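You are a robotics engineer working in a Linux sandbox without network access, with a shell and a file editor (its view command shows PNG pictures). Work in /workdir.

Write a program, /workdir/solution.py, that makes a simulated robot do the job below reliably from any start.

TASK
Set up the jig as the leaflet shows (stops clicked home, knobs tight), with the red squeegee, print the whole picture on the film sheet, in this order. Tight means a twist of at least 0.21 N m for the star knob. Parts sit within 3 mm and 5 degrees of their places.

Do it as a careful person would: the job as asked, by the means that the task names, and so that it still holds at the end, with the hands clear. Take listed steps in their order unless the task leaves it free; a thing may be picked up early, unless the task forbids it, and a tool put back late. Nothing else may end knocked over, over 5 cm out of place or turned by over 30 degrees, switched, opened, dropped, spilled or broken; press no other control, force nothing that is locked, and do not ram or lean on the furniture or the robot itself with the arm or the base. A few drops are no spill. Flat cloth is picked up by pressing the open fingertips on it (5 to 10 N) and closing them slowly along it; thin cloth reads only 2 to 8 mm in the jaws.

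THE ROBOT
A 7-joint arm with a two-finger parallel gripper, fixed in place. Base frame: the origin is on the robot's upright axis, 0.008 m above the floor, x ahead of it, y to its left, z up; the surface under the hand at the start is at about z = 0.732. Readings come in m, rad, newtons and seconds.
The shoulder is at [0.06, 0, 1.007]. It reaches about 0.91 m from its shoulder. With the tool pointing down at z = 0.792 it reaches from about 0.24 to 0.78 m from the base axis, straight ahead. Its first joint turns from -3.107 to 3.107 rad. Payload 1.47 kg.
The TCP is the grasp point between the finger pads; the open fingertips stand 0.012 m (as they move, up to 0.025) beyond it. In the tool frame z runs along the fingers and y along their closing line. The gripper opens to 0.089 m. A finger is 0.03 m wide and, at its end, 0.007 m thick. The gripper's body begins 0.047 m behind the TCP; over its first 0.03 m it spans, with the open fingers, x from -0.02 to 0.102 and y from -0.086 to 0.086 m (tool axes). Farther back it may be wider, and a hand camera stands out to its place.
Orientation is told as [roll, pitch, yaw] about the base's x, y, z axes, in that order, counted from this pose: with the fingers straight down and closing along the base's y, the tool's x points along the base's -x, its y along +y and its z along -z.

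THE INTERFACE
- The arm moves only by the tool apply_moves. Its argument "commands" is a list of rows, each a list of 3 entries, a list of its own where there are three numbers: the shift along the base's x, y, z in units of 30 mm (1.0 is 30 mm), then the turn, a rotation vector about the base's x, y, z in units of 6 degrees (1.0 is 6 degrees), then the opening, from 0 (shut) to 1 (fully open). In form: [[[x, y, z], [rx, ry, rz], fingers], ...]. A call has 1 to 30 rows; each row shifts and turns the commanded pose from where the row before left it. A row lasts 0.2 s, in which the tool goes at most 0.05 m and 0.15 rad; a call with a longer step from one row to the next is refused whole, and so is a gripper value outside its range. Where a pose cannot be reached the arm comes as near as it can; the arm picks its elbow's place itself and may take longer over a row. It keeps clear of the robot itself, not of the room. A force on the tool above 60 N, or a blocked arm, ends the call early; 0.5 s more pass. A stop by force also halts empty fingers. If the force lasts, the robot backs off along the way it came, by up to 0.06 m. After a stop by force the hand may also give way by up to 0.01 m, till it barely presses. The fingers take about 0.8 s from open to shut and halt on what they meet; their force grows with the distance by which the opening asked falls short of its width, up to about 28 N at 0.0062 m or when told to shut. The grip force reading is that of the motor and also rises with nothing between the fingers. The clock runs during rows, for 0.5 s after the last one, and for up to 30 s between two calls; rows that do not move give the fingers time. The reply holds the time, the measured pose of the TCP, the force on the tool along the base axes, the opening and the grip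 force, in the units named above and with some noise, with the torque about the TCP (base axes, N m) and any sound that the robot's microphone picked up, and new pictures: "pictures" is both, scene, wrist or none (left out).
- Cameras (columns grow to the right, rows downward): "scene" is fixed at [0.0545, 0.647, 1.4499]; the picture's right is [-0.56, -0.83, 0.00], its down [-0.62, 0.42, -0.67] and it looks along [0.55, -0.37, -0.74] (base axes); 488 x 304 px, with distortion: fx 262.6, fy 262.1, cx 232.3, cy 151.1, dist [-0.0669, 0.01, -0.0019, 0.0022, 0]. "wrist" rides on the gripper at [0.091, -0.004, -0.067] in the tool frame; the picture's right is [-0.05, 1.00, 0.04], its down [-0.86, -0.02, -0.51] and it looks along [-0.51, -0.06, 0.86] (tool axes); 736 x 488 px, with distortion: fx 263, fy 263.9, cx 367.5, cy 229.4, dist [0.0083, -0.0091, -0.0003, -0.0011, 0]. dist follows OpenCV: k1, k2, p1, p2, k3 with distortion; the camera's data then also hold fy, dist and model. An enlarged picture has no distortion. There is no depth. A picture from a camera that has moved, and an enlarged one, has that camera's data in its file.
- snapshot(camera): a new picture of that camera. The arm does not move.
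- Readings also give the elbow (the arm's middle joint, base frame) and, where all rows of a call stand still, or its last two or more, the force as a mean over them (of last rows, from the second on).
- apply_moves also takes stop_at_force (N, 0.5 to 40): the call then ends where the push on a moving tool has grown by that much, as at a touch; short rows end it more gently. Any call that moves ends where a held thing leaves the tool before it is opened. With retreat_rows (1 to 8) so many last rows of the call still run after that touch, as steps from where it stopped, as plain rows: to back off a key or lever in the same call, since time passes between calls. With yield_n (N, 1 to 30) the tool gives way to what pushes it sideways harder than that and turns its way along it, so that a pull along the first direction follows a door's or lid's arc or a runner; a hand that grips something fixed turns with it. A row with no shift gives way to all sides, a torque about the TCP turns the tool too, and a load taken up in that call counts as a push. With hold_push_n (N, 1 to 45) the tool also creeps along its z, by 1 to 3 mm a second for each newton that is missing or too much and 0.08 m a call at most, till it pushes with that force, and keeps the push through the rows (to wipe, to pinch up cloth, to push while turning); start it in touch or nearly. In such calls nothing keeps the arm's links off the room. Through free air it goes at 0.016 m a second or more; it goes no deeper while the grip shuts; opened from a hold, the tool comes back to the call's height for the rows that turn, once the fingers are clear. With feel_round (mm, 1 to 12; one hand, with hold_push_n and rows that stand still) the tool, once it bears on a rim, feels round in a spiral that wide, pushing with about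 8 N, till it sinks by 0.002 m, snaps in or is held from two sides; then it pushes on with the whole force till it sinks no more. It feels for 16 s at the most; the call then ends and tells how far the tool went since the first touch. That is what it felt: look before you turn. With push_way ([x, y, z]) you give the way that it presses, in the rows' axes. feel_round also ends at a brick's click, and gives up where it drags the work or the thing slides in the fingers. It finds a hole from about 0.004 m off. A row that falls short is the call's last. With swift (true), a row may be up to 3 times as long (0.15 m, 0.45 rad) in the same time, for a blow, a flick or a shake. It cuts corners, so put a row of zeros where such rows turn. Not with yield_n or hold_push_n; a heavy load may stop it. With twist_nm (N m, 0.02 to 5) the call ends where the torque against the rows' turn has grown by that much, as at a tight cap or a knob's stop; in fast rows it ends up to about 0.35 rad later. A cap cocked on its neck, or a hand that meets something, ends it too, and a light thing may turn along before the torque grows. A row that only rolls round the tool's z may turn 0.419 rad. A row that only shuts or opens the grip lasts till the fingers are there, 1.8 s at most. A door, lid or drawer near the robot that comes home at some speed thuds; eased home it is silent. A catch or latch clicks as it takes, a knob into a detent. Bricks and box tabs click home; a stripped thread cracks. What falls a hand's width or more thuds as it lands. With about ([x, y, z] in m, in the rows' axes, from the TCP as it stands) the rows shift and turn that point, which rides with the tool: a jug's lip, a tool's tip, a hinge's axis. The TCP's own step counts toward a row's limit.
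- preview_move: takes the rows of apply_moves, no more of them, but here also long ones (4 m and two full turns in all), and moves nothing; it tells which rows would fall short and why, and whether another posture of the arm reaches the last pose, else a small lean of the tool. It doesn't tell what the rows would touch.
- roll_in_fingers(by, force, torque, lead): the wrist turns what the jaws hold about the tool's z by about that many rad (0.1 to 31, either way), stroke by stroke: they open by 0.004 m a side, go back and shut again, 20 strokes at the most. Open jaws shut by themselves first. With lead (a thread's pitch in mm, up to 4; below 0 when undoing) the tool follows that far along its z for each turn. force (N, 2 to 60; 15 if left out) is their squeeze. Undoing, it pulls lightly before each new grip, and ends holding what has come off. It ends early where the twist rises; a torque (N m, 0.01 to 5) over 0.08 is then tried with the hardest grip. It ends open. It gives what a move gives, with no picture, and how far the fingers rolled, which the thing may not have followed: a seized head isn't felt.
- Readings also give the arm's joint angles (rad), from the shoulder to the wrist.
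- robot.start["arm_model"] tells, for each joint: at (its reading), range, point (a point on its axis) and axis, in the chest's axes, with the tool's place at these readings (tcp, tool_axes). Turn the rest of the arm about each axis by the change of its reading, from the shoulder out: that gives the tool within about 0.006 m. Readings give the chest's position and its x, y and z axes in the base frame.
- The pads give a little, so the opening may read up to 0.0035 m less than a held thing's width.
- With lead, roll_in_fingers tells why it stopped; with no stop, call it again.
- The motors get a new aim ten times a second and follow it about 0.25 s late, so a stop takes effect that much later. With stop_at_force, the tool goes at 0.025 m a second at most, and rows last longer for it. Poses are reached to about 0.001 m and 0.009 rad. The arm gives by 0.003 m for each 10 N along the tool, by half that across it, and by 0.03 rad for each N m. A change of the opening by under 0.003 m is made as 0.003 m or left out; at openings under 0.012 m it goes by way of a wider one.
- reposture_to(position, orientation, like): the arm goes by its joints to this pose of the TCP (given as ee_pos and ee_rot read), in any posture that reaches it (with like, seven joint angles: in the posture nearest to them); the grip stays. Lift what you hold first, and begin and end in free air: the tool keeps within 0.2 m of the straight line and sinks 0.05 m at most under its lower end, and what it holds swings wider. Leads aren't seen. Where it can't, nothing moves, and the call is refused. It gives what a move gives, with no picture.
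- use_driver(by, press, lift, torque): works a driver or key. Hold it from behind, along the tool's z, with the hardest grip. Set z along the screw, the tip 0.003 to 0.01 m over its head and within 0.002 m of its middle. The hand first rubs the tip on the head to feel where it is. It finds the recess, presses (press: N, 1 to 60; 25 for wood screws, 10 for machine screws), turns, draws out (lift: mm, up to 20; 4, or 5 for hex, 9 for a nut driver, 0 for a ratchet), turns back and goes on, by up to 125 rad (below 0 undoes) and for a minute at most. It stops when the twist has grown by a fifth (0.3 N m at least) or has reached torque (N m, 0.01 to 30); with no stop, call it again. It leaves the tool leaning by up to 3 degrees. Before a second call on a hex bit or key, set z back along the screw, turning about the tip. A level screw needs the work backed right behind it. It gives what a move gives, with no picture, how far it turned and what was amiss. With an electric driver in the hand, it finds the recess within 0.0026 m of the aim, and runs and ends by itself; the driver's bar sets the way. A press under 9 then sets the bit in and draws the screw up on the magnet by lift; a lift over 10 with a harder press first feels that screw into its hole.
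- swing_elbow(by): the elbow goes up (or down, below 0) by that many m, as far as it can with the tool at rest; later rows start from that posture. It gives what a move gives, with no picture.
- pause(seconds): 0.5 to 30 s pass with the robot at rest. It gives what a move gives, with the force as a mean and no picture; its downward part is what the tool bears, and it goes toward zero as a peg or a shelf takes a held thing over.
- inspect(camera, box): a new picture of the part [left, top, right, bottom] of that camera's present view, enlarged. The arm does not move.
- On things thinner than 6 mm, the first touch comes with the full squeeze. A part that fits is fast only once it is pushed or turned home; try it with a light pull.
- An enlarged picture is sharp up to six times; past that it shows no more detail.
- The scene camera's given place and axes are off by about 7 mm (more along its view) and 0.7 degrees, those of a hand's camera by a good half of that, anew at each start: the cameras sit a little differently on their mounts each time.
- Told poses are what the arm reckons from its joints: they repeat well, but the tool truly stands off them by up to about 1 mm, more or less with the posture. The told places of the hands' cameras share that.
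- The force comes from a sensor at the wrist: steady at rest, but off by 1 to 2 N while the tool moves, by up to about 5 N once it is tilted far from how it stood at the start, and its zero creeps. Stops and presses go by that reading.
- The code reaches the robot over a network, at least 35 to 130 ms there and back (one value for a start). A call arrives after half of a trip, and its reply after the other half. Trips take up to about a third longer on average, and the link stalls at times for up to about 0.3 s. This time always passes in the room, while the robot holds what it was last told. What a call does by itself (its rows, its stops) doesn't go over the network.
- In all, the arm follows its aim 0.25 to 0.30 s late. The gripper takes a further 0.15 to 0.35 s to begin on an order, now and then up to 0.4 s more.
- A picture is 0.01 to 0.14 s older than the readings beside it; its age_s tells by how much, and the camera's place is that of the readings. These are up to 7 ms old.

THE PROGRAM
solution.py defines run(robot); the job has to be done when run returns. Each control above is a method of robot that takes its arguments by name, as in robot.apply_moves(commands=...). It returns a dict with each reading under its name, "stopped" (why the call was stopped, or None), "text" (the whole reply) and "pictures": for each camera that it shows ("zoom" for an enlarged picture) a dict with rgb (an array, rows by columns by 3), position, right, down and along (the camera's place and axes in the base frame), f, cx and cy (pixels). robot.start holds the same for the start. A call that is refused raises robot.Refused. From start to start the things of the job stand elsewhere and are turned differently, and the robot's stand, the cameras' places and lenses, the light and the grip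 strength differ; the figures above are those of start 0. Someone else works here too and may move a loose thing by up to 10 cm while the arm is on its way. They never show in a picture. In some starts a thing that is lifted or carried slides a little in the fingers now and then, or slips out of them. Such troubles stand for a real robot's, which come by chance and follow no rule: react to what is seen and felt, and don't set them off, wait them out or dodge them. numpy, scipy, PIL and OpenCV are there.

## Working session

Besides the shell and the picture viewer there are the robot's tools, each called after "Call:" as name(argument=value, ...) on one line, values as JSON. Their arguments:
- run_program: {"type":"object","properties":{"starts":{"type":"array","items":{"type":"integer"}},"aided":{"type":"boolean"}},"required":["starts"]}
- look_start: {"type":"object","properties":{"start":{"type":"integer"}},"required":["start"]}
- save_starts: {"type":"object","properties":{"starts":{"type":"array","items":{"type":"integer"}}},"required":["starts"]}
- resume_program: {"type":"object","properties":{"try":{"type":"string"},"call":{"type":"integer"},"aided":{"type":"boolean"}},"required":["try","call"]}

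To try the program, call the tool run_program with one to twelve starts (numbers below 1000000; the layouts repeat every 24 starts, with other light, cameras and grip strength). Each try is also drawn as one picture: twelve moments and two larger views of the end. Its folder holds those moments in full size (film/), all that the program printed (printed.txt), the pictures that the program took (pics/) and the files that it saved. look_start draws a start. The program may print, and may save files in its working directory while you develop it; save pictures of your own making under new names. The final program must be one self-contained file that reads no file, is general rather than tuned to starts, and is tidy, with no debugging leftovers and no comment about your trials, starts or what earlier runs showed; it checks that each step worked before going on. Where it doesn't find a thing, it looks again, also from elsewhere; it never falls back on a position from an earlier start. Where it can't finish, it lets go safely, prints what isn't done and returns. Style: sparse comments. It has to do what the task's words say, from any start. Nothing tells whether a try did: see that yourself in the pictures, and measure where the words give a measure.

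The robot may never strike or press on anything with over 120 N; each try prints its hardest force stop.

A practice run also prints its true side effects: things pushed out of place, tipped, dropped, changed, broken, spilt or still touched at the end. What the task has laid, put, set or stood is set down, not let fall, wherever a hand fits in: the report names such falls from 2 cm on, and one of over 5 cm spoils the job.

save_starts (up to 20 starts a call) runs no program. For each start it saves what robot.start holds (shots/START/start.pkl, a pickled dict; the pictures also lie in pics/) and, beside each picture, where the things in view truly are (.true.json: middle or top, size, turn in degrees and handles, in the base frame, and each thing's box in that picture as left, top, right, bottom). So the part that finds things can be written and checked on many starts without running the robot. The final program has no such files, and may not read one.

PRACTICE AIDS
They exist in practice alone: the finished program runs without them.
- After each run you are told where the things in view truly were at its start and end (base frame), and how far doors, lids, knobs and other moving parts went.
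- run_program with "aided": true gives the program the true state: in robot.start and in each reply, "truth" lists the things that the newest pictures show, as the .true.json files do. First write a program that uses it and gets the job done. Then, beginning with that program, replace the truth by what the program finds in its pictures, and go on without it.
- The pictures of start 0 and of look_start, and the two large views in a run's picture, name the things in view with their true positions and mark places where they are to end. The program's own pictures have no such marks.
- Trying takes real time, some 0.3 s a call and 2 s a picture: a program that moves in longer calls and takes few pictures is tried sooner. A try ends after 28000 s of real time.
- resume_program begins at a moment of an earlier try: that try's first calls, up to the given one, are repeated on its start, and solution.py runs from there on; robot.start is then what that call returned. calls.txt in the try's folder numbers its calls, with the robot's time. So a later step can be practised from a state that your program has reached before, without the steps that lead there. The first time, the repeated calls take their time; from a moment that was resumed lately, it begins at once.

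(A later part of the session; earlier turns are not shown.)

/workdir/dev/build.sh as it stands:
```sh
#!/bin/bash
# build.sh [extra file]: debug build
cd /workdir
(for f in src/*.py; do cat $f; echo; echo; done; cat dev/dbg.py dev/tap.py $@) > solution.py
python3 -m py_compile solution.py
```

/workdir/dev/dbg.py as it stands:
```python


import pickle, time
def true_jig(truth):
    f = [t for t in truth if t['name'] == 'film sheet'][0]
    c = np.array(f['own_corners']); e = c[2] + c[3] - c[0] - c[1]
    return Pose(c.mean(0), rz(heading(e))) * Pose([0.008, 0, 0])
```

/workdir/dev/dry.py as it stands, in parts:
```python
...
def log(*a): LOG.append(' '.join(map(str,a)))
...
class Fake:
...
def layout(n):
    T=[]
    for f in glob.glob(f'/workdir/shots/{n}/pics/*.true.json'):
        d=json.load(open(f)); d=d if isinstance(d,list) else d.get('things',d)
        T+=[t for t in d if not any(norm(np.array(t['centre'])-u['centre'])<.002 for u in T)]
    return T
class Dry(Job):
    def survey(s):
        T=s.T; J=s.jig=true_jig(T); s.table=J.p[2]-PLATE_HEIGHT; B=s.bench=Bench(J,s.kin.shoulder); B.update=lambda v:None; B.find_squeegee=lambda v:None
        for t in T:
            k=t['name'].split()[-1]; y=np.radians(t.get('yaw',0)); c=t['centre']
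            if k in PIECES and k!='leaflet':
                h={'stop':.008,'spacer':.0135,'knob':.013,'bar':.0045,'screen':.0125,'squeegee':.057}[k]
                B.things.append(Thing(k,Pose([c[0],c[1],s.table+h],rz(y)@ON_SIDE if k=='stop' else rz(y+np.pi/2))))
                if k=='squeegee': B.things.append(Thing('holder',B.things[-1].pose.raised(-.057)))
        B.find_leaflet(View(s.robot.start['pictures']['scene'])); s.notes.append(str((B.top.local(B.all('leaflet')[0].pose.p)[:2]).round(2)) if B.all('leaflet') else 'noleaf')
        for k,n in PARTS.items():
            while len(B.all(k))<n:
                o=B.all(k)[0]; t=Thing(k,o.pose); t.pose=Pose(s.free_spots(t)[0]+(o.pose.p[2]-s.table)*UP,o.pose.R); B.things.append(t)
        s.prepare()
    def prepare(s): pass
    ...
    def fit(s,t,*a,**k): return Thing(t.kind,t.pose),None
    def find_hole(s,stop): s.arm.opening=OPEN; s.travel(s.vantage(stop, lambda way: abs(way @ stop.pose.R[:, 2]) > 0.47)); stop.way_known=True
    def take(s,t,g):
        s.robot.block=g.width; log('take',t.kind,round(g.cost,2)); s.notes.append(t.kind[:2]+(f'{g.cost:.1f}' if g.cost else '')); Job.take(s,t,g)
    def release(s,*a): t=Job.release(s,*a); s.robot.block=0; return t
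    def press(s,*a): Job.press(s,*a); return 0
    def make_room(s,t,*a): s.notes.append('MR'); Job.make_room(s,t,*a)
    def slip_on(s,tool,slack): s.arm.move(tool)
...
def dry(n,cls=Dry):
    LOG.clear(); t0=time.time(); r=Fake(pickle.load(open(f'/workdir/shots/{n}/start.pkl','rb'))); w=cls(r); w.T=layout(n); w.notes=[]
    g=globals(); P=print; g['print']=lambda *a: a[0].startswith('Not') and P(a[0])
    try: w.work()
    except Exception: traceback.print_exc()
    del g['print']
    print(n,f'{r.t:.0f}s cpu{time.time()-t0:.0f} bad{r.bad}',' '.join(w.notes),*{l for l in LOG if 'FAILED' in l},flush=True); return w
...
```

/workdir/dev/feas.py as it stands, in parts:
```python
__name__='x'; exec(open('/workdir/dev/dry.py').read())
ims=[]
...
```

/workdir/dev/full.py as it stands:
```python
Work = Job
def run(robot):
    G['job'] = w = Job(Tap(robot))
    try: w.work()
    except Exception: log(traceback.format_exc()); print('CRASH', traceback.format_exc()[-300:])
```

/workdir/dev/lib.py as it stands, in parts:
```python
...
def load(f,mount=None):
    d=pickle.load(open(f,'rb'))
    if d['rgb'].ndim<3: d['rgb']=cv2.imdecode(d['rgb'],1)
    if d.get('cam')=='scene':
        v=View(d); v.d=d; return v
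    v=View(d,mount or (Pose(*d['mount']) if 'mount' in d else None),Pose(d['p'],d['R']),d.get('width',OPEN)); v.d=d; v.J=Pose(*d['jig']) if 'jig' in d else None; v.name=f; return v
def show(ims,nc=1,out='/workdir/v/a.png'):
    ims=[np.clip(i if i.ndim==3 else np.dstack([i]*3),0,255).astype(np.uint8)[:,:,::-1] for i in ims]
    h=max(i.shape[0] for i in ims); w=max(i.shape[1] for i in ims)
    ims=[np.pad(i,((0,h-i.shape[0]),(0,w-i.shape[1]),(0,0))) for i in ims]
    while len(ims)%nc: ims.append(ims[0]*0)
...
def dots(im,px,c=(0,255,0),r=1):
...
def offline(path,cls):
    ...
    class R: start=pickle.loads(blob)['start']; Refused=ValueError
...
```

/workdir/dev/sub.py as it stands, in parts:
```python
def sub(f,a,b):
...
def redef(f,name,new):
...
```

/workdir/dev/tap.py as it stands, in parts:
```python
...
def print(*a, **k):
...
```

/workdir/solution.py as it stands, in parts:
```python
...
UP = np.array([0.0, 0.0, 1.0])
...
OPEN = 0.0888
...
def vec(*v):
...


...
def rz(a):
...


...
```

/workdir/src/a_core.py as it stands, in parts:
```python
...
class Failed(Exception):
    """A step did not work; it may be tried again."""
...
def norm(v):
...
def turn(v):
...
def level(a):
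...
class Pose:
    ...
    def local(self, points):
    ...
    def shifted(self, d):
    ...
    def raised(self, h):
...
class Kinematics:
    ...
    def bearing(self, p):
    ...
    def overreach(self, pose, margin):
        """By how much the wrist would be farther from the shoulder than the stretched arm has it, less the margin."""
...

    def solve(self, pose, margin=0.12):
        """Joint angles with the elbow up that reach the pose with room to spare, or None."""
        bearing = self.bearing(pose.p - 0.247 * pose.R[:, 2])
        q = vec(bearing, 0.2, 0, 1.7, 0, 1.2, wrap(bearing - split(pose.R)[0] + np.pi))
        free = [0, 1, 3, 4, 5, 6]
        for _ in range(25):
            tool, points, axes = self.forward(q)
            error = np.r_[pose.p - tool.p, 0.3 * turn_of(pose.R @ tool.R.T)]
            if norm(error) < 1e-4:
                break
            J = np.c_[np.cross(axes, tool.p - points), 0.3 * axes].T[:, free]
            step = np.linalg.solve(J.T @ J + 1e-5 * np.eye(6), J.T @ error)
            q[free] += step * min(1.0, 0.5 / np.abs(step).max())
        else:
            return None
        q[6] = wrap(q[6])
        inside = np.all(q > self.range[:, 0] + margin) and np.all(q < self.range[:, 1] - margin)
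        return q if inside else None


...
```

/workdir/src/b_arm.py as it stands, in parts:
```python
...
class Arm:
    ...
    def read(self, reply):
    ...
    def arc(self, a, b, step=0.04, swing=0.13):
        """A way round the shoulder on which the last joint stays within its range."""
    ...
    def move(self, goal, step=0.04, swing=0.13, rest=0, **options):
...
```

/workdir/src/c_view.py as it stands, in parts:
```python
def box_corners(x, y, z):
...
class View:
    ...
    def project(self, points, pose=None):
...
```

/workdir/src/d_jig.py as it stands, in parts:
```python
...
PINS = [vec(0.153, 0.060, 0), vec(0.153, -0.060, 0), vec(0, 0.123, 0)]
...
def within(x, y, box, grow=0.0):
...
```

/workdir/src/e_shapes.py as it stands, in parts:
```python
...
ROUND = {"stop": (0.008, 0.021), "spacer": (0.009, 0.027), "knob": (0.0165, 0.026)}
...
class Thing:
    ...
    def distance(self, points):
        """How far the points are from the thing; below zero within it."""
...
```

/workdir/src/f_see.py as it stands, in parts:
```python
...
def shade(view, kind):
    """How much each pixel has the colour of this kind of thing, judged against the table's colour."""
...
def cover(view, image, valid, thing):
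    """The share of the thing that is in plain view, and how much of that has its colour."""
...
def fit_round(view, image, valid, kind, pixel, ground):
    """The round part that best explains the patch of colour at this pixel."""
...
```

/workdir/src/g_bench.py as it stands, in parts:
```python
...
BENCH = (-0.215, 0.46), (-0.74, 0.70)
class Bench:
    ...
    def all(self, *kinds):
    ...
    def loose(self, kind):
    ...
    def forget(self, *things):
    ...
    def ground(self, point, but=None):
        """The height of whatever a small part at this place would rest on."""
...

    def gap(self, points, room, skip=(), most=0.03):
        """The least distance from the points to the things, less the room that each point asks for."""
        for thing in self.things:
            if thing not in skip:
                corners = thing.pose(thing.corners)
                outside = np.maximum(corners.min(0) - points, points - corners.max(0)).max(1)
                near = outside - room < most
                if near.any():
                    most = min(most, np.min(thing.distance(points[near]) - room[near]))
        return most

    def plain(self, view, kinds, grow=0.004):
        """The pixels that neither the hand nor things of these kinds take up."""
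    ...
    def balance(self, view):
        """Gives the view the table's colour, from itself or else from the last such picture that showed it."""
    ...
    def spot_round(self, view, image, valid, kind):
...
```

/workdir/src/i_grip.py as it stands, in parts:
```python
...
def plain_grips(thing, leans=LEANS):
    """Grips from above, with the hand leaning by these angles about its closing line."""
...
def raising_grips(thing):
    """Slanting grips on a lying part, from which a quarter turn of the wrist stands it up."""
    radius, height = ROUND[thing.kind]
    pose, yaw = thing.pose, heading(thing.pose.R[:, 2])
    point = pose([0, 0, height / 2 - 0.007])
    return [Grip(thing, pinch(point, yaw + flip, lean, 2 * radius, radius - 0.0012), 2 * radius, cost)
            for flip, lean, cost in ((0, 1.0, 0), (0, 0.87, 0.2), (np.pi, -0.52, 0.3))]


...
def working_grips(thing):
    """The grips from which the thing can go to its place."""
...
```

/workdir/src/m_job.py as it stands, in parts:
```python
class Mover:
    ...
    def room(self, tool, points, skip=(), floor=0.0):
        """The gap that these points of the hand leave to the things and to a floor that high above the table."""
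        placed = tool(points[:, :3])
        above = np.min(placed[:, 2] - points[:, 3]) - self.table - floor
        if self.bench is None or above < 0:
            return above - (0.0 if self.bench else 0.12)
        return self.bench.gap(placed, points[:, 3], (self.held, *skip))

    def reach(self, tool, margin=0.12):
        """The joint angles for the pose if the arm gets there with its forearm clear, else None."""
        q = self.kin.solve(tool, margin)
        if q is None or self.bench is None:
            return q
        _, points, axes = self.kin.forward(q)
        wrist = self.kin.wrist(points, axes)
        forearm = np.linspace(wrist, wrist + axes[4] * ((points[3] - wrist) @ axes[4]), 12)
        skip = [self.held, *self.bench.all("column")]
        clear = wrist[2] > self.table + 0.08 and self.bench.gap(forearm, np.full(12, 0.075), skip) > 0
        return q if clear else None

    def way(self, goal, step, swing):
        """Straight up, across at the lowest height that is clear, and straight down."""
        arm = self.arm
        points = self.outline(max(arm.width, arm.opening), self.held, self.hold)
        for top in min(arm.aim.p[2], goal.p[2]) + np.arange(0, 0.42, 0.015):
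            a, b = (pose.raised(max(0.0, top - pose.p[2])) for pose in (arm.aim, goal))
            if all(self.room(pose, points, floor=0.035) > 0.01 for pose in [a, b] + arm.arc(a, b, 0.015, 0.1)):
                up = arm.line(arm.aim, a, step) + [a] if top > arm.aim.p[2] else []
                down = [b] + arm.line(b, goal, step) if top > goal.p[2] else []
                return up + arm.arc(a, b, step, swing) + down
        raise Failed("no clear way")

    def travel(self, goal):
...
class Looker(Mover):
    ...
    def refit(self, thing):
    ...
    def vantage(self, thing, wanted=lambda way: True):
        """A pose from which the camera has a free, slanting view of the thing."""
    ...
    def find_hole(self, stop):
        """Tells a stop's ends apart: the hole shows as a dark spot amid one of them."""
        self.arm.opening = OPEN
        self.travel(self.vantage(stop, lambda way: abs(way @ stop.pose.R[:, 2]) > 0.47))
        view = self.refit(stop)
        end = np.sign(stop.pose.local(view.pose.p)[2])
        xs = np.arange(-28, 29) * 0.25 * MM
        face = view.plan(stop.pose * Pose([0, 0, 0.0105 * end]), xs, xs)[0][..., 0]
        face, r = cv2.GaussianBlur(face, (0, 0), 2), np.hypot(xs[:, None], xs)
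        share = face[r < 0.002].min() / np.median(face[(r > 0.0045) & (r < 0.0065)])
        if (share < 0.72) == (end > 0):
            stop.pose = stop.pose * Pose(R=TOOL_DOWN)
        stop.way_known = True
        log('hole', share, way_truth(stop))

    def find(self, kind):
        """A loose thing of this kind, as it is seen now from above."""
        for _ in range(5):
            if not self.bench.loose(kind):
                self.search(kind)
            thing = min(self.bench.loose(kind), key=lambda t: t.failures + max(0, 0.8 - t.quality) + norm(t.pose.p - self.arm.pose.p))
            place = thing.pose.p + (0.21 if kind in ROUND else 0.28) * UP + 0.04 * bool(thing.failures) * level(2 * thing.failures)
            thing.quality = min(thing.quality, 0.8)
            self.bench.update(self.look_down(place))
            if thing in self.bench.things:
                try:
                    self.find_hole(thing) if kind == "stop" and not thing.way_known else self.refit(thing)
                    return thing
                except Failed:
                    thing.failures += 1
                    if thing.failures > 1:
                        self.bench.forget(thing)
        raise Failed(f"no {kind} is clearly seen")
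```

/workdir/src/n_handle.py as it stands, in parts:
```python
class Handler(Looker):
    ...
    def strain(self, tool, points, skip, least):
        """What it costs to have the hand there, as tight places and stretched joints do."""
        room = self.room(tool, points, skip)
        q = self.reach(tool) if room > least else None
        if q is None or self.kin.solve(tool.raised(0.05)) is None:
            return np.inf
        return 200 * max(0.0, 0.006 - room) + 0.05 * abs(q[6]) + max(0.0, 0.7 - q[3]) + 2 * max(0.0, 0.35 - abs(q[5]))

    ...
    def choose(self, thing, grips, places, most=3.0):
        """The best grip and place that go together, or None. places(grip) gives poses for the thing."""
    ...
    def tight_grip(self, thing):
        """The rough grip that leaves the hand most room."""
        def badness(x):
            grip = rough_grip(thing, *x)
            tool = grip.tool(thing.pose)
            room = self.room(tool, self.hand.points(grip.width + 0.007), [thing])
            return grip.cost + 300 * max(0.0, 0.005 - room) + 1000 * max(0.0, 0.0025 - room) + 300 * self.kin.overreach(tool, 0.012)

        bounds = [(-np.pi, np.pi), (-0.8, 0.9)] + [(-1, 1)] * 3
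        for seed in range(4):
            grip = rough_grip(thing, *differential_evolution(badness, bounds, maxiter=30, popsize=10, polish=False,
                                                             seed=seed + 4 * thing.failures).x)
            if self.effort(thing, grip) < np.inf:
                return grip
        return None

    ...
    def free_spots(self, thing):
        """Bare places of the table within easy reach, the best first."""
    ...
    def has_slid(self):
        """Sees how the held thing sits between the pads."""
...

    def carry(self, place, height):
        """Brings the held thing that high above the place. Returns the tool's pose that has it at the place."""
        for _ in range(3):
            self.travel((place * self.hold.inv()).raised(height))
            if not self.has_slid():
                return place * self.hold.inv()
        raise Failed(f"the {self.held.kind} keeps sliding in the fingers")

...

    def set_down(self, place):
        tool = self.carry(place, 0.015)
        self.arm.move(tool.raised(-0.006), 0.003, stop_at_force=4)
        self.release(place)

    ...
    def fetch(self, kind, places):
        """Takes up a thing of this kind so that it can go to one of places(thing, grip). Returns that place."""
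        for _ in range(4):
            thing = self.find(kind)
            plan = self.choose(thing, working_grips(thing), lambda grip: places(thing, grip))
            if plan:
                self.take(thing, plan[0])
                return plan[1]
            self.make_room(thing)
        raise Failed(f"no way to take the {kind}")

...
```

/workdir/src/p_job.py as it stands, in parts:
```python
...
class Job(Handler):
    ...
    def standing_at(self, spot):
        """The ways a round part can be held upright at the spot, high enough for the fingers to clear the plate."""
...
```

```bash
cd /workdir && python3 - <<'E'
exec(open('dev/sub.py').read())
redef('n','make_room','''
    def make_room(self, thing, neighbours=True):
        """Moves the thing to a bare place where a working grip can be taken; else moves what hems it in."""
        def good(pose):
            there = Thing(thing.kind, pose)
            if self.bench.gap(pose(points), np.zeros(len(points)), [thing]) < 0.015 or not self.bench.bears(pose(points)):
                return False
            return there.upside_down or any(self.effort(there, g, [thing]) < 0.4 for g in working_grips(there) if g.cost < 0.3)

        old, points = thing.pose, thing.points()
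        grip = self.best_grip(thing, plain_grips(thing, [-0.55])) if thing.upside_down else None
        if grip:
            axes, rise = turn(np.pi / 2 * grip.tool(old).R[:, 1]) @ old.R, ROUND[thing.kind][0]
        else:
            axes, rise = old.R, old.p[2] - self.bench.ground(old.p, thing)
            grip = self.best_grip(thing, plain_grips(thing)) or self.tight_grip(thing)
        for spot in self.free_spots(thing)[:40] if grip else ():
            places = list(filter(good, (Pose(spot + rise * UP, rz(k * np.pi / 6) @ axes) for k in range(12))))
            plan = self.choose(thing, [grip], lambda _: places, np.inf)
            if plan:
                self.take(thing, grip)
                return self.set_down(plan[1], look=not grip.rough)
        near = [(t.distance(old(points)).min(), k, t) for k, t in enumerate(self.bench.all("bar", *ROUND)) if not t.fixed and t is not thing]
        if neighbours and not grip and near and min(near)[0] < 0.05:
            return self.make_room(min(near)[2], False)
        thing.failures += 1
        raise Failed(f"no way to take the {thing.kind}")
''')
redef('n','effort','''
    def effort(self, thing, grip, skip=()):
        """What it costs to take the thing with this grip; sets how wide the fingers open for it."""
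        least = np.inf
        for slack, extra in ((0.014, 0), (0.007, 0.4)):
            if extra < least:
                cost = extra + self.strain(grip.tool(thing.pose), self.hand.points(grip.width + slack), [thing, *skip], 0.002)
                if cost < least:
                    least, grip.opening = cost, grip.width + slack
        return grip.cost + least

    def best_grip(self, thing, grips, most=1.5):
        best = None
        for grip in sorted(grips, key=lambda g: g.cost):
            effort = self.effort(thing, grip) if grip.cost < most else np.inf
            if effort < most:
                most, best = effort, grip
        return best
''')
redef('n','set_down','''
    def set_down(self, place, look=True):
        tool = self.carry(place, 0.018, look)
        self.arm.move(tool.raised(-0.008), 0.003, stop_at_force=4)
        self.release(place)
''')
sub('n','def carry(self, place, height):','def carry(self, place, height, look=True):')
sub('n','if not self.has_slid():','if not (look and self.has_slid()):')
sub('n','self.kin.solve(tool.raised(0.05)) is None','self.kin.overreach(tool, 0.008)')
sub('n','for seed in range(4):','for seed in range(0 if thing.kind in ("screen", "squeegee") else 3):')
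sub('g','''    def gap(self''','''    def bears(self, points):
        x, y, _ = self.top.local(points).T
        return within(x, y, BENCH, -0.05).all()

    def gap(self''')
sub('a','''    def solve(self''','''    def drawn_in(self, pose):
        return pose.shifted(-1.1 * self.overreach(pose, 0.005) * level(self.bearing(pose.p)))

    def solve(self''')
sub('m','return up + arm.arc(a, b, step, swing) + down','return [self.kin.drawn_in(pose) for pose in up + arm.arc(a, b, step, swing) + down]')
sub('m','''        if self.bench is None or above < 0:
            return above - (0.0 if self.bench else 0.12)
        return self.bench''','''        if self.bench is None:
            return above - 0.12
        return above if above < 0 else self.bench''')
sub('m','''        q = self.kin.solve(tool, margin)
''','''        q = None if self.kin.overreach(tool, 0.008) else self.kin.solve(tool, margin)
''')
sub('n',' or self.kin.overreach(tool, 0.008)','')
sub('dev/dry.py',"s.notes.append('MR'); Job","s.notes.append('MR'); return Job")
sub('dev/dry.py',"                o=B.all(k)[0];","                o=B.all(k)[0];")
sub('dev/dry.py',"norm(np.array(t['centre'])-u['centre'])<.002 for u in T)","norm(np.array(t['centre'])-u['centre'])<.002 for u in T)")
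E
export OMP_NUM_THREADS=1 OPENBLAS_NUM_THREADS=1; (python3 dev/dry.py $(seq 0 2 23) > /tmp/d0 2>&1 &); timeout 575 python3 dev/dry.py $(seq 1 2 23) > /tmp/d1 2>&1;  cat /tmp/d0 /tmp/d1 | grep -v ^Not
```

```text
0 483s cpu36 bad0 [ 0.3  -0.12] MR st0.6 st0.2 st0.2 MR st st sc0.5 sp0.2 sp0.2 sp0.2 sp0.2 ba ba kn kn kn kn0.2 sq
2 471s cpu34 bad0 [0.3  0.02] st MR st0.6 st st0.3 sc sp0.2 sp0.2 sp0.2 sp0.5 ba ba kn kn kn kn0.2 sq
4 499s cpu62 bad0 [ 0.31 -0.05] MR st0.4 st0.2 st st0.2 sc sp0.2 sp0.2 MR sp0.2 sp0.2 sp0.2 ba ba kn kn0.2 MR kn0.1 kn kn sq
6 536s cpu34 bad0 [ 0.31 -0.07] MR st0.1 st0.2 MR st0.3 st MR st st sc sp0.2 sp0.7 sp0.2 sp0.2 ba ba kn0.5 kn kn kn sq
8 487s cpu56 bad0 [ 0.29 -0.05] st0.2 MR st0.5 st0.2 MR st0.6 st sc sp0.2 sp0.2 sp0.2 sp0.2 ba ba kn kn kn0.5 MR kn0.2 kn sq
10 515s cpu41 bad0 [ 0.26 -0.06] MR st st MR st st MR st0.9 st0.2 sc sp0.2 sp0.2 sp0.7 sp0.2 ba ba kn kn kn kn sq
12 258s cpu18 bad0 [0.26 0.08] st0.3 MR st0.4 st0.2 MR st MR st MR st MR st MR st MR st MR st MR st FAILED fit_stop no way to take the stop
14 456s cpu36 bad0 [0.25 0.05] st MR st0.7 st0.2 st0.3 sc sp0.5 sp0.2 sp0.2 sp0.2 ba ba kn0.2 kn0.2 kn0.2 kn sq
16 446s cpu26 bad0 noleaf st0.2 st0.3 st sc sp0.2 sp0.2 sp0.2 sp0.2 ba ba kn kn0.2 kn kn sq
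18 517s cpu36 bad0 noleaf st MR st0.1 st0.2 MR st0.3 st sc0.5 sp0.2 sp0.2 sp0.2 sp0.2 ba ba kn kn kn kn sq
20 442s cpu33 bad0 [0.28 0.03] st st0.2 st0.2 sc sp0.2 sp0.2 sp0.2 sp0.2 ba ba kn kn kn kn sq
22 466s cpu34 bad0 noleaf st0.3 MR st st0.3 st0.3 sc sp0.2 sp0.2 sp0.2 sp0.2 ba ba kn kn0.5 kn kn sq0.2
1 529s cpu46 bad0 noleaf MR st st0.3 MR st0.4 st MR st st0.2 sc0.5 sp0.2 sp0.5 sp0.2 sp0.2 MR ba0.3 ba ba kn kn kn kn sq
3 483s cpu52 bad0 [0.35 0.02] MR st0.6 st0.2 MR st0.8 st0.2 st sc0.2 sp0.2 sp0.2 sp0.2 sp0.2 ba ba kn0.2 kn0.8 kn kn sq
5 268s cpu35 bad0 noleaf MR st0.8 st MR MR kn MR st0.3 st FAILED fit_stop no stop is to be seen
7 497s cpu51 bad0 [0.34 0.08] st0.2 MR st0.8 st0.2 st sc0.8 sp0.5 sp0.5 sp0.2 sp0.2 ba ba0.2 kn0.2 kn kn MR kn0.4 kn sq
9 466s cpu36 bad0 noleaf st MR st0.5 st0.2 st sc sp0.2 sp0.2 sp0.2 sp0.2 ba ba kn kn kn0.2 kn sq
11 429s cpu46 bad0 [ 0.31 -0.06] MR st0.4 st0.2 st st0.2 sc sp0.2 sp0.5 sp0.2 sp0.2 ba ba kn kn kn kn sq
13 449s cpu32 bad0 [ 0.32 -0.06] st0.2 st0.2 st sc sp0.2 sp0.2 sp0.2 sp0.2 ba ba kn kn kn kn sq
15 434s cpu31 bad0 [0.29 0.11] st0.2 st0.3 st0.3 sc sp0.2 sp0.2 sp0.2 sp0.2 ba ba kn kn0.2 kn kn sq
17 478s cpu39 bad0 [ 0.37 -0.  ] MR st st st0.3 MR st st sc0.2 sp0.2 sp0.2 sp0.2 sp0.2 ba ba kn kn kn kn sq
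19 208s cpu9 bad0 noleaf st0.3 st FAILED fit_stop no stop is to be seen
21 507s cpu41 bad0 noleaf st0.3 MR st0.4 st0.2 MR st0.7 st sc0.2 sp0.2 sp0.2 sp0.5 sp0.2 ba ba kn kn0.8 kn0.2 kn sq
23 460s cpu41 bad0 [0.29 0.02] st0.2 MR st0.1 st0.2 st0.3 sc sp0.2 sp0.2 sp0.2 sp0.2 ba ba kn kn kn kn sq
```

```bash
cd /workdir && cat > /tmp/t.py <<'E'
__name__='x'; exec(open('/workdir/dev/dry.py').read())
for n in ('12','7','10'):
  r=Fake(pickle.load(open(f'/workdir/shots/{n}/start.pkl','rb'))); w=Dry(r); w.T=layout(n); w.notes=[]; w.survey(); B=w.bench; print(n,w.jig.p,w.jig.yaw)
  t=B.loose('stop')[0]; B.forget(*B.all('stop','knob','spacer'))
  for pin in PINS:
    spot=w.jig(pin+.0105*UP)
    for g in raising_grips(t):
        P=w.standing_at(spot)(t,g)
        print(pin,g.cost,' '.join(f"{1000*w.room(g.tool(p),w.hand.points(.025)):.0f}{'' if w.reach(g.tool(p)) is not None else 'x' if w.kin.solve(g.tool(p)) is None else 'f'}:{w.strain(g.tool(p),w.hand.points(.025),[],.0015):.1f}" for p in P))
E
python3 /tmp/t.py
```

```text
12 [0.452  0.1273 0.764 ] 0.070338316324379
[0.153 0.06  0.   ] 0 2:1.3 2:1.4 2:0.8 2:0.8 2:0.8 -6:inf -23x:inf -11x:inf 2:0.8 2:0.8 2:0.8 2:0.8
[0.153 0.06  0.   ] 0.2 2:1.2 2:1.2 2:0.8 -1:inf 2:0.8 -16f:inf -32x:inf -21x:inf 2x:inf 2:0.8 2:0.8 0:inf
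[0.153 0.06  0.   ] 0.3 -47x:inf -47x:inf -7x:inf 1:inf -5:inf -4:inf 0:inf 2:0.9 2:0.9 -1:inf 2:0.9 -47x:inf
[ 0.153 -0.06   0.   ] 0 2:1.1 2:1.1 2:0.8 -8:inf 2:0.8 2:0.8 -12f:inf -1:inf 2:0.8 2:0.8 2:0.8 2:0.9
[ 0.153 -0.06   0.   ] 0.2 2x:inf 2:0.9 2:0.8 -10:inf 2:0.8 -6x:inf -22x:inf -11x:inf 2:0.8 -1:inf 2:0.8 2:0.8
[ 0.153 -0.06   0.   ] 0.3 -47x:inf -47x:inf 2x:inf -1:inf 2:0.9 2:0.9 0:inf -4:inf -5:inf -20:inf 2:0.9 -15x:inf
[0.    0.123 0.   ] 0 -1:inf -1x:inf -1:inf -1:inf -1:inf -1:inf -1:inf 1:inf 2:0.8 2:0.8 2:0.8 1:inf
[0.    0.123 0.   ] 0.2 -1:inf -5x:inf -1:inf -1:inf -1:inf -5:inf -1:inf -3:inf -4:inf -4:inf -3:inf -3:inf
[0.    0.123 0.   ] 0.3 -6:inf -5x:inf 2:0.9 2:0.9 2:0.9 -5:inf -6:inf -5:inf -1:inf -1:inf -1:inf -5:inf
7 [0.3761 0.3777 0.75  ] 0.801473948845839
[0.153 0.06  0.   ] 0 2:1.5 2:1.2 2:0.8 2:0.8 2x:inf 2x:inf 3x:inf 2x:inf 2x:inf 2:0.8 2:0.8 2:0.9
[0.153 0.06  0.   ] 0.2 2:1.0 2:1.1 2:0.8 2:0.8 2x:inf 2x:inf 2x:inf 2x:inf 2x:inf 1:inf 2:0.8 0:inf
[0.153 0.06  0.   ] 0.3 -28x:inf 2x:inf 2x:inf 1x:inf -5:inf -4:inf 0:inf 2:0.9 2:0.9 -1:inf 2x:inf -11x:inf
[ 0.153 -0.06   0.   ] 0 2x:inf 2:0.9 2:0.8 -9:inf 2x:inf 2x:inf 3x:inf 2x:inf 2x:inf 2:0.8 2:0.8 2:1.0
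[ 0.153 -0.06   0.   ] 0.2 2x:inf 1:inf 2:0.8 -15:inf 2x:inf 2x:inf 2x:inf 2x:inf 2x:inf 2:0.8 2:0.8 2:0.9
[ 0.153 -0.06   0.   ] 0.3 -39x:inf -0x:inf 2x:inf -1:inf 2:0.9 2:0.9 0:inf -4:inf -5:inf -21:inf 2x:inf 2x:inf
[0.    0.123 0.   ] 0 -1:inf -1:inf -1:inf -1:inf -1:inf -1:inf -1:inf 1:inf 2:0.8 2:0.8 2:0.8 1:inf
[0.    0.123 0.   ] 0.2 -1:inf -5:inf -1:inf -1:inf -1:inf -5:inf -1:inf -3:inf -3:inf -4:inf 2:0.8 -3:inf
[0.    0.123 0.   ] 0.3 -6x:inf -5x:inf 2x:inf 2:0.9 2:0.9 -5:inf -6x:inf -5x:inf -1:inf -1:inf -1:inf -5x:inf
10 [0.3362 0.4172 0.758 ] 0.6743863323093384
[0.153 0.06  0.   ] 0 2:1.2 2:1.4 2:0.9 2:0.8 2:0.8 -10x:inf -15x:inf 2x:inf 2x:inf 2x:inf 2:0.8 2:0.9
[0.153 0.06  0.   ] 0.2 -1:inf -1:inf -1:inf -1:inf 2x:inf -20x:inf -25x:inf -4x:inf 2x:inf -3x:inf 2:0.8 -3:inf
[0.153 0.06  0.   ] 0.3 -47x:inf -24x:inf 2x:inf 1x:inf -5:inf -4:inf 0:inf 2:0.9 2:0.9 -1:inf 2x:inf -47x:inf
[ 0.153 -0.06   0.   ] 0 2:1.5 2:1.2 2:0.8 -10:inf 2:0.8 -21x:inf -27x:inf -5x:inf 2x:inf 2:0.8 2:0.8 2:0.9
[ 0.153 -0.06   0.   ] 0.2 -1:inf -1:inf 2:0.8 -14:inf 2x:inf -31x:inf -36x:inf -15x:inf 2x:inf -1:inf -1:inf -1:inf
[ 0.153 -0.06   0.   ] 0.3 -47x:inf -47x:inf 2x:inf -1f:inf 2:0.9 2:0.9 0:inf -4:inf -5:inf -22:inf -10x:inf -47x:inf
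[0.    0.123 0.   ] 0 -1:inf -1x:inf -1:inf -1:inf -1:inf -1:inf -1:inf 1:inf 2:0.8 2:0.8 2:0.8 1:inf
[0.    0.123 0.   ] 0.2 -4:inf -5x:inf -1:inf -1:inf -1:inf -5:inf -4x:inf -3x:inf -0x:inf 2:0.8 2:0.8 -3:inf
[0.    0.123 0.   ] 0.3 -6x:inf -5x:inf 2x:inf 2f:inf 2:0.9 -5:inf -6:inf -5:inf -1:inf -1:inf -1:inf -5f:inf
```

```bash
cd /workdir && python3 - <<'E'
exec(open('dev/sub.py').read())
sub('i','height / 2 - 0.007])','height / 2 - 0.0045])')
sub('n','if g.cost < 0.3)','if g.cost < 0.1)')
sub('m','''        self.travel(self.vantage(stop, lambda way: abs(way @ stop.pose.R[:, 2]) > 0.47))
''','''        try:
            tool = self.vantage(stop, lambda way: abs(way @ stop.pose.R[:, 2]) > 0.47)
        except Failed:
            return
        self.travel(tool)
''')
sub('m','''                    self.find_hole(thing) if kind == "stop" and not thing.way_known else self.refit(thing)
''','''                    self.refit(thing)
                    if kind == "stop" and not thing.way_known:
                        self.find_hole(thing)
                    if kind == "screen" and not thing.way_known:
                        raise Failed("the ink's end is not to be told")
''')
sub('n','''            plan = self.choose(thing, working_grips(thing), lambda grip: places(thing, grip))
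''','''            grips = working_grips(thing) if thing.way_known or kind != "stop" else []
            plan = self.choose(thing, grips, lambda grip: places(thing, grip))
''')
sub('dev/dry.py',"    def find_hole(s,stop): s.arm.opening=OPEN; s.travel(s.vantage(stop, lambda way: abs(way @ stop.pose.R[:, 2]) > 0.47)); stop.way_known=True","""    def find_hole(s,stop):
        try: T=s.vantage(stop, lambda way: abs(way @ stop.pose.R[:, 2]) > 0.47)
        except Failed: return
        s.arm.opening=OPEN; s.travel(T); stop.way_known=True""")
E
export OMP_NUM_THREADS=1; python3 dev/dry.py 12 5 & python3 dev/dry.py 19; wait; dev/build.sh dev/full.py
```

```text
Not done (no screen is to be seen):
19 260s cpu17 bad0 noleaf st0.3 MR st0.8 st st FAILED lay_screen no screen is to be seen
Not done (no screen is to be seen):
12 283s cpu18 bad0 [0.26 0.08] st0.3 MR st0.4 st MR st st FAILED lay_screen no screen is to be seen
Not done (no screen is to be seen):
5 314s cpu41 bad0 noleaf MR st0.8 st MR st0.2 st MR MR kn MR st0.3 st FAILED lay_screen no screen is to be seen
```

Call:
run_program(starts=[0], aided=true)

```text
start 0: the program ran to its end; ended at 1039 s after 424 calls; force stops 0; side effects: none; picture: runs/021_start0/film.png
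truly, at the start (base frame, m): teal printing screen middle [0.483, 0.517, 0.745], turned 56.0 degrees; brass spacer middle [0.624, -0.059, 0.746], turned 92.0 degrees; brass spacer middle [0.466, -0.109, 0.746], turned -10.0 degrees; brass spacer middle [0.508, -0.131, 0.746], turned 160.0 degrees; brass spacer middle [0.651, -0.326, 0.746], turned 72.0 degrees; clamp bar middle [0.465, -0.247, 0.737], turned -82.0 degrees; clamp bar middle [0.487, -0.328, 0.737], turned -73.0 degrees; register stop middle [0.601, -0.192, 0.74], turned -80.0 degrees; register stop middle [0.58, -0.079, 0.74], turned 170.0 degrees; star knob middle [0.418, -0.199, 0.745], turned 90.0 degrees; star knob middle [0.415, -0.074, 0.745], turned -97.0 degrees; star knob middle [0.392, -0.115, 0.745], turned 98.0 degrees; star knob middle [0.649, -0.411, 0.745], turned -14.0 degrees; red squeegee middle [0.667, -0.146, 0.789], turned -86.0 degrees; film sheet middle [0.492, 0.141, 0.75], its own corners [[0.375, 0.218, 0.75], [0.389, 0.048, 0.75], [0.608, 0.065, 0.75], [0.595, 0.235, 0.75]], 100% lying open
truly, at the end (base frame, m): teal printing screen middle [0.5, 0.143, 0.765], turned -86.0 degrees; brass spacer middle [0.575, 0.276, 0.764], turned 73.0 degrees; clamp bar middle [0.465, -0.247, 0.737], turned -82.0 degrees; clamp bar middle [0.487, -0.328, 0.737], turned -73.0 degrees; star knob middle [0.418, -0.199, 0.745], turned 90.0 degrees; star knob middle [0.415, -0.074, 0.745], turned -97.0 degrees; star knob middle [0.392, -0.115, 0.745], turned 98.0 degrees; film sheet middle [0.492, 0.142, 0.75], its own corners [[0.376, 0.218, 0.75], [0.389, 0.048, 0.75], [0.608, 0.065, 0.75], [0.595, 0.235, 0.75]], 100% lying open
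Not done (no spacer is to be seen): spacer 4, bar 1, bar 2, knob 1, tighten knob 1, knob 2, tighten knob 2, knob 3, tighten knob 3, knob 4, tighten knob 4, print
```

```bash
cd /workdir && cat > dev/e.sh <<'E'
#!/bin/bash
# e.sh run [from-step] [to-step]: events only
awk -v a="${2:-0}" -v b="${3:-99}" '/^STEP/{s=$2} s>=a && s<=b' /workdir/runs/$1/log.txt | awk '/^[0-9]+ .* PIC /{p=$1; next} /^[0-9]+ [0-9]+s /{if ($0 ~ /heard|left the|out of reach|blocked|above 60|slipp|REFUSED/) {i=match($0,/heard|stopped|out of reach/); print $1,$2,$3,substr($0,i,150)}; next} /^STATE/{next} /^(fit|FAILED|STEP)/{print p, $0; next} {print}' | sed -E 's/  +/ /g; s/\[ /[/g; s/([0-9]\.[0-9]{4})[0-9]+/\1/g; s/np.float(64|32)//g; s/TRUE-off/T/' | cut -c1-${4:-170}
E
chmod +x dev/e.sh; sed -i "s/^        s.prepare()/        B.all('screen')[0].way_known=True; s.prepare()/" dev/dry.py; dev/e.sh 021_start0 | grep -v '^screen'
```

```text
 STEP 0 look over the table
jig 0.9754 [0.4997 0.1423 0.7499] 0.0792 [0.001 -0.0002 0.0792] [0.0055 0.0009 -0.0033] [-0.0042 0.0024 -0.0036]
leaflet [0.2767 -0.1154 0.1056 1.037 ] -0.7508
 new screen [13. 374. 12.] 0.99 1.0
 new stop [62. -228. 8.] 0.89 0.0
 new stop [189. -113. 8.] 0.65 0.0
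 new stop [74. -341. 8.] 0.96 0.0
 new knob [105. -563. 13.] 0.82 1.0
 new bar [-50. -467. 4.] 0.98 1.0
 new bar [-66. -384. 4.] 0.99 1.0
 new spacer [-14. -272. 13.] 0.62 1.0
 new knob [-128. -248. 13.] 0.75 1.0
 new knob [-109. -334. 13.] 0.76 1.0
 new spacer [116. -479. 13.] 0.8 1.0
 new knob [-101. -209. 13.] 0.97 1.0
plate 0.0012
25 STEP 1 stop 1
 new spacer [-55. -248. 13.] 0.68 1.0
34 fit stop 0.98 [-3.5 -0.6 0. ] [0. 0. -0.005] T jig [1.5 -0.3 -1.2] tilt 90
36 fit stop 0.98 [3.3 -0.5 0. ] [-0. -0. -0.003] T jig [-1.7 0.4 -1.2] tilt 90
hole 0.9683 TRUE-way 1.00
38 fit stop 0.99 [-3.9 0.4 0. ] [0. -0. 0.001] T jig [2.1 -0.3 -1.2] tilt 90
44 fit stop 0.92 [-2.6 3.7 -0.4] [-0.014 -0.01 -0. ] T tool [3.3 -0.3 -1.7] tilt 0
slid 0.0047 T tool [0.1 -0.3 1.5] tilt 0
46 fit stop 0.89 [-0.2 0.3 0.1] [-0.009 -0.006 -0. ] T tool [3.2 0.2 -1.1] tilt 1
slid 0.0004 T tool [2.9 0.2 -1. ] tilt 1
slip_on -0.0017
52 133s fit_stop/press heard: snap stopped in row 13: the force on the tool changed by as much as was asked; the commanded pose now lies on the row's line, as far along a
stop pressed -0.0009 ['heard: snap']
46 STEP 2 stop 2
56 fit stop 0.99 [0.2 -1.6 0. ] [-0. 0. -0.022] T jig [1.2 0.3 -1.2] tilt 90
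58 fit stop 0.99 [0.7 -0.8 0. ] [-0. -0. -0.006] T jig [0.6 1.1 -1.2] tilt 90
hole 0.9693 TRUE-way 1.00
60 fit stop 0.99 [-0.7 0.9 0. ] [-0. -0. -0.004] T jig [1.2 0.2 -1.2] tilt 90
66 fit stop 0.99 [0.3 -0.2 0.1] [-0.002 -0.004 -0. ] T tool [1.4 0. 1.1] tilt 90
slid 0.0004 T tool [1. 0. 1.] tilt 90
72 fit stop 0.98 [-0.4 -0.5 0. ] [0. 0. -0.002] T jig [1.1 -0.5 -1.2] tilt 88
74 fit stop 0.94 [0.8 -1.8 0. ] [0. 0. -0.004] T jig [0.5 1.4 -1.2] tilt 88
79 fit stop 0.94 [-0.9 -2. -0.3] [-0.043 0.021 0. ] T tool [1.6 -0.4 0.4] tilt 3
slid 0.0027 T tool [-0. -0.4 1.8] tilt 3
81 fit stop 0.94 [-0.3 -0.7 0.1] [-0.009 0.004 0. ] T tool [2.6 -0.4 0.4] tilt 2
slid 0.0009 T tool [1.9 -0.4 0.7] tilt 2
slip_on -0.0033
83 195s fit_stop/release/jaws heard: snap
stop pressed -0.0010 []
stop pressed -0.0010 []
stop pressed -0.0010 []
81 STEP 3 stop 3
99 fit stop 0.98 [-0.3 -0.3 0. ] [-0. -0. 0.035] T jig [1.4 -0.3 -1.2] tilt 90
101 fit stop 0.98 [1.5 2.7 0. ] [-0. -0. 0.] T jig [-0.3 -2.9 -1.2] tilt 90
hole 0.9340 TRUE-way 0.96
103 fit stop 0.99 [1.1 -2.3 0. ] [0. -0. -0.002] T jig [-1.2 -0.5 -1.2] tilt 90
110 fit stop 0.99 [0.5 -0.4 0. ] [-0.004 -0.006 0. ] T tool [1.7 -0.4 0.9] tilt 90
slid 0.0006 T tool [1.1 -0.4 1. ] tilt 90
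116 fit stop 0.98 [-0.3 -0.4 0. ] [0. 0. -0.007] T jig [0.8 -0.5 -1.2] tilt 89
118 fit stop 0.92 [0.5 -2. 0. ] [0. 0. -0.003] T jig [0.5 1.6 -1.2] tilt 89
124 fit stop 0.95 [-0.8 -1.8 -0.6] [-0.016 0.007 -0. ] T tool [1.3 -0.1 1.1] tilt 2
slid 0.0022 T tool [-0.1 -0.1 2.6] tilt 2
126 fit stop 0.96 [-0.5 -1. -0.2] [-0.013 0.006 -0. ] T tool [2.2 0.2 0.4] tilt 1
slid 0.0013 T tool [1.3 0.2 1.2] tilt 1
127 294s fit_stop/slip_on heard: snap stopped in row 7: the force on the tool changed by as much as was asked; the commanded pose now lies on the row's line, as far along
slip_on -0.0033
stop pressed -0.0010 []
stop pressed -0.0009 []
stop pressed -0.0008 []
126 STEP 4 screen
144 fit screen 1.0 [0. 0.1 0. ] [0. 0. -0.] T jig [0.4 1.1 -0.7] tilt 0
147 fit screen 0.75 [-1. -0.1 0. ] [0. 0. 0.] T jig [1.3 1.1 -0.7] tilt 0
153 fit screen 0.79 [0.1 -0.8 -0.1] [-0. -0. 0.] T tool [-0.5 0.4 3. ] tilt 1
slid 0.0007 T tool [0.3 0.4 3.1] tilt 1
159 fit screen 1.0 [-0.4 0.4 0. ] [0. 0. -0.001] T jig [0.8 0.3 -1.7] tilt 0
159 STEP 5 spacer 1
162 fit spacer 0.84 [-0.4 -0.1 0. ] [0. 0. 0.] T jig [1.2 0.1 -0.7] tilt 0
164 fit spacer 0.85 [0.2 -0.5 0. ] [0. 0. 0.] T jig [1.1 0.6 -0.7] tilt 0
169 fit spacer 0.76 [0. -0.3 0. ] [-0.002 -0. -0. ] T tool [1.1 -0. 1.5] tilt 0
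slid 0.0002 T tool [0.8 -0. 1.5] tilt 0
slip_on 0.0002
173 fit spacer 0.8 [1.2 -1.4 0. ] [0. 0. -0.] T jig [-0.5 1.9 -0.7] tilt 0
173 STEP 6 spacer 2
176 fit spacer 0.84 [-0.3 -0.2 0. ] [0. 0. 0.] T jig [0.9 0.3 -0.7] tilt 0
178 fit spacer 0.85 [0. -1. 0.] [0. 0. -0.] T jig [0.9 1.2 -0.7] tilt 0
183 fit spacer 0.92 [-0. 0.2 0.1] [0.018 0.002 -0. ] T tool [1.3 -0.4 1.1] tilt 0
slid 0.0005 T tool [1.5 -0.4 0.9] tilt 0
slip_on 0.0001
188 fit spacer 0.79 [-0.1 -1.5 0. ] [0. 0. 0.] T jig [-0.7 1.4 -0.7] tilt 0
188 STEP 7 spacer 3
191 fit spacer 0.85 [-0.5 -0.1 0. ] [0. 0. 0.] T jig [1.2 -0.2 -0.7] tilt 0
193 fit spacer 0.85 [0.1 0.2 0. ] [0. 0. -0.] T jig [1.1 -0.4 -0.7] tilt 0
198 fit spacer 0.87 [-0. 0.3 0.2] [-0.013 -0.001 -0. ] T tool [1.3 0.3 0.8] tilt 0
slid 0.0005 T tool [1. 0.3 0.6] tilt 0
slip_on -0.0001
202 fit spacer 0.77 [-0.4 0.3 0. ] [0. 0. -0.] T jig [0.8 -1.8 -0.7] tilt 0
202 STEP 8 spacer 4
243 FAILED fit_spacer no spacer is to be seen
288 FAILED fit_spacer no spacer is to be seen
332 FAILED fit_spacer no spacer is to be seen
376 FAILED fit_spacer no spacer is to be seen
420 FAILED fit_spacer no spacer is to be seen
>> Not done (no spacer is to be seen): spacer 4, bar 1, bar 2, knob 1, tighten knob 1, knob 2, tighten knob 2, knob 3, tighten knob 3, knob 4, tighten knob 4, print
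```

```bash
cd /workdir && cat > /tmp/t.py <<'E'
exec(open('/workdir/dev/lib.py').read())
w=offline('/workdir/runs/021_start0/s8.state',Job); B=w.bench
P=vec(0.624,-0.059,0.746); ims=[]
V=[load(f) for f in sorted(glob.glob('/workdir/runs/021_start0/i02[0-4]*.pkl'))]
V=sorted([v for v in V if v.d['kind']=='wrist'],key=lambda v:norm((v.pose.p-P)[:2]))[:4]
for v in V:
    B.balance(v); im=shade(v,'spacer'); valid=B.plain(v,("squeegee","holder","leaflet")); c=v.project(P).astype(int); sl=np.s_[max(c[1]-45,0):c[1]+45,c[0]-45:c[0]+45]
    t=fit_round(v,im,valid,'spacer',v.project(P),w.table); print(v.name,t.quality,t.pose.p,cover(v,im,valid,t),[(x.quality,x.pose.p) for x in B.spot_round(v,im,valid,'spacer')])
    ims+=[cv2.resize(a[sl].astype(np.float32),(240,240),interpolation=cv2.INTER_NEAREST) for a in (v.rgb*1.3,im*255,valid*255.)]
show(ims,6)
E
python3 /tmp/t.py
```

```text
/workdir/runs/021_start0/i0204.pkl 0.2212186445519772 [ 0.6271 -0.0591  0.7467] (0.27872340425531916, 0.6354442238807678) [(0.2752151628335317, array([0.6144, 0.0836, 0.7682]))]
/workdir/runs/021_start0/i0208.pkl 0.1749197922055684 [ 0.6219 -0.0612  0.7467] (0.12666666666666668, 0.7249965071678162) []
/workdir/runs/021_start0/i0206.pkl 0.23373827464247268 [ 0.6245 -0.0605  0.7467] (0.18406889128094725, 0.7907304167747498) [(0.2203797298007541, array([0.613 , 0.0874, 0.7637]))]
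/workdir/runs/021_start0/i0216.pkl 0.454734219269103 [ 0.6236 -0.0581  0.7467] (0.3183139534883721, 0.8677170276641846) []
```

View /workdir/v/a.png

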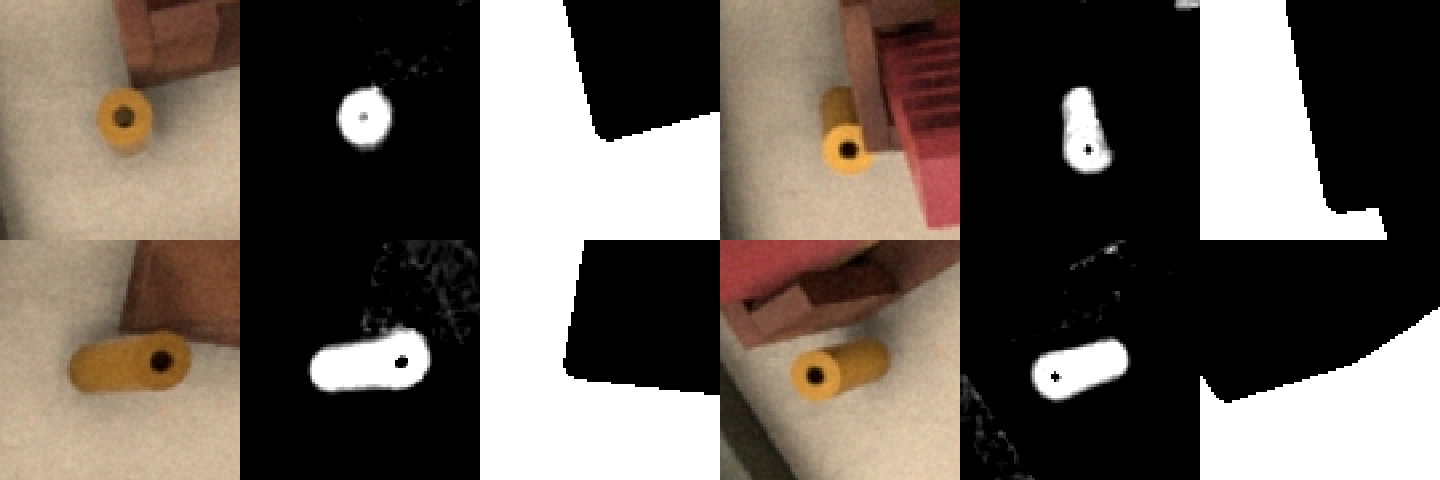

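```bash
cd /workdir && cat > /tmp/t.py <<'E'
exec(open('/workdir/dev/lib.py').read())
w=offline('/workdir/runs/021_start0/s8.state',Job); B=w.bench
H=Pose([0.6668,-0.1460,0.732],w.jig.R); print(B.all('holder')[0].pose.p,B.all('holder')[0].pose.yaw-w.jig.yaw); ims=[]
boxes=eval(sys.argv[1])
for n in (204,206,208,216,210,212):
    v=load(f'/workdir/runs/021_start0/i0{n}.pkl'); c=v.project(H([0,0,.04])).astype(int); o=np.maximum(c-[125,100],0); im=cv2.resize(255*(v.rgb[o[1]:o[1]+200,o[0]:o[0]+250]/255)**.6,None,fx=2,fy=2,interpolation=cv2.INTER_CUBIC)
    for b in boxes:
        C=box_corners(*b); px=((v.project(H(C))-o+.5)*2-.5)
        dots(im,px,(0,255,0),1.5)
    ims.append(im)
show(ims,3)
E
python3 /tmp/t.py "BOXES['holder']"
```

```text
[ 0.6649 -0.1445  0.7332] 0.034906585039886584
```

View /workdir/v/a.png

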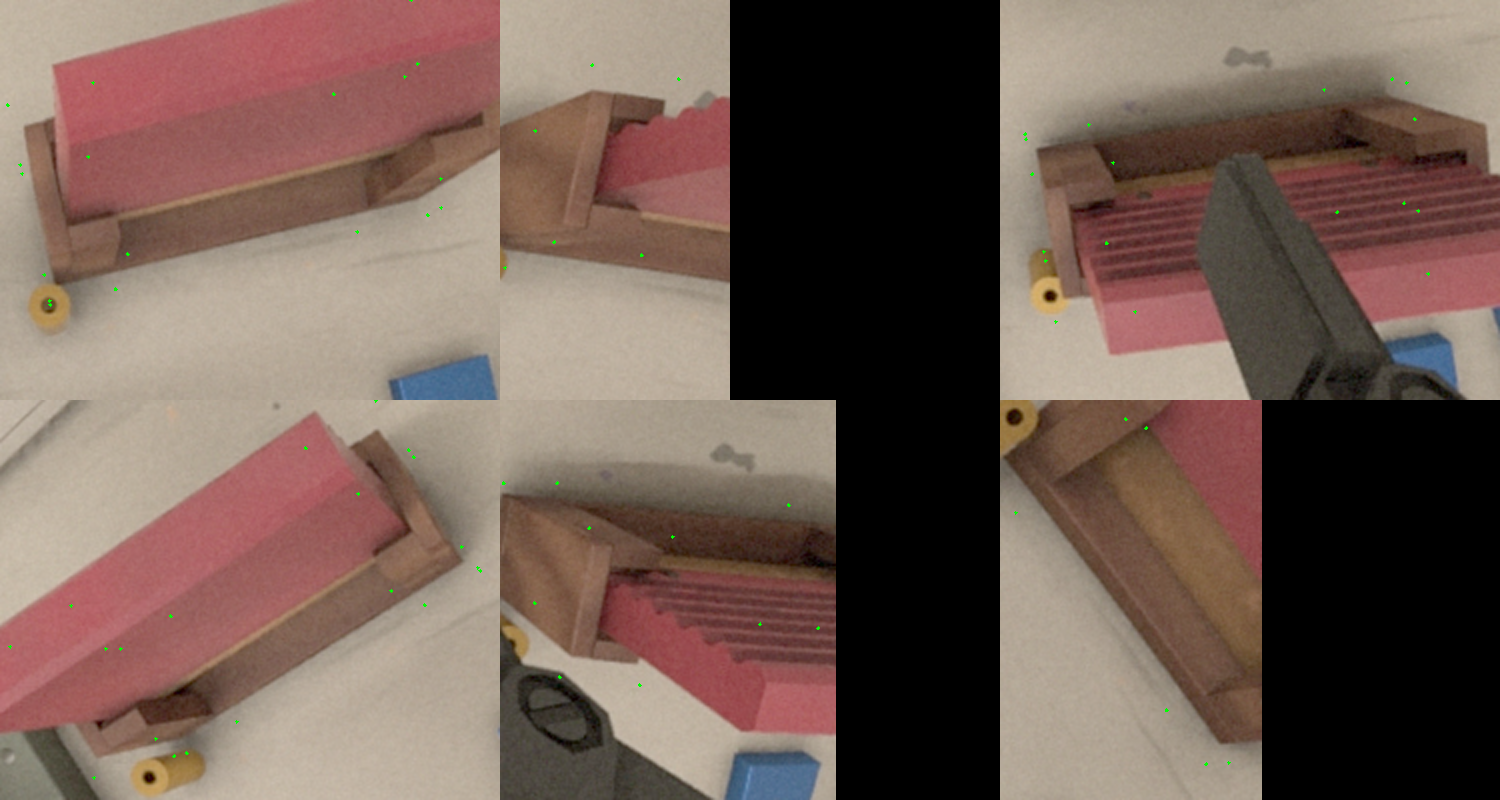

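```bash
cd /workdir && sed -i 's/(204,206,208,216,210,212)/(204,216,210)/' /tmp/t.py && python3 /tmp/t.py "[((-.021,.021),(-.085,.085),(0,.008))]+[((-.021,.021),(s*.062,s*.085),(0.053,.053)) for s in (-1,1)]"
```

```text
[ 0.6649 -0.1445  0.7332] 0.034906585039886584
```

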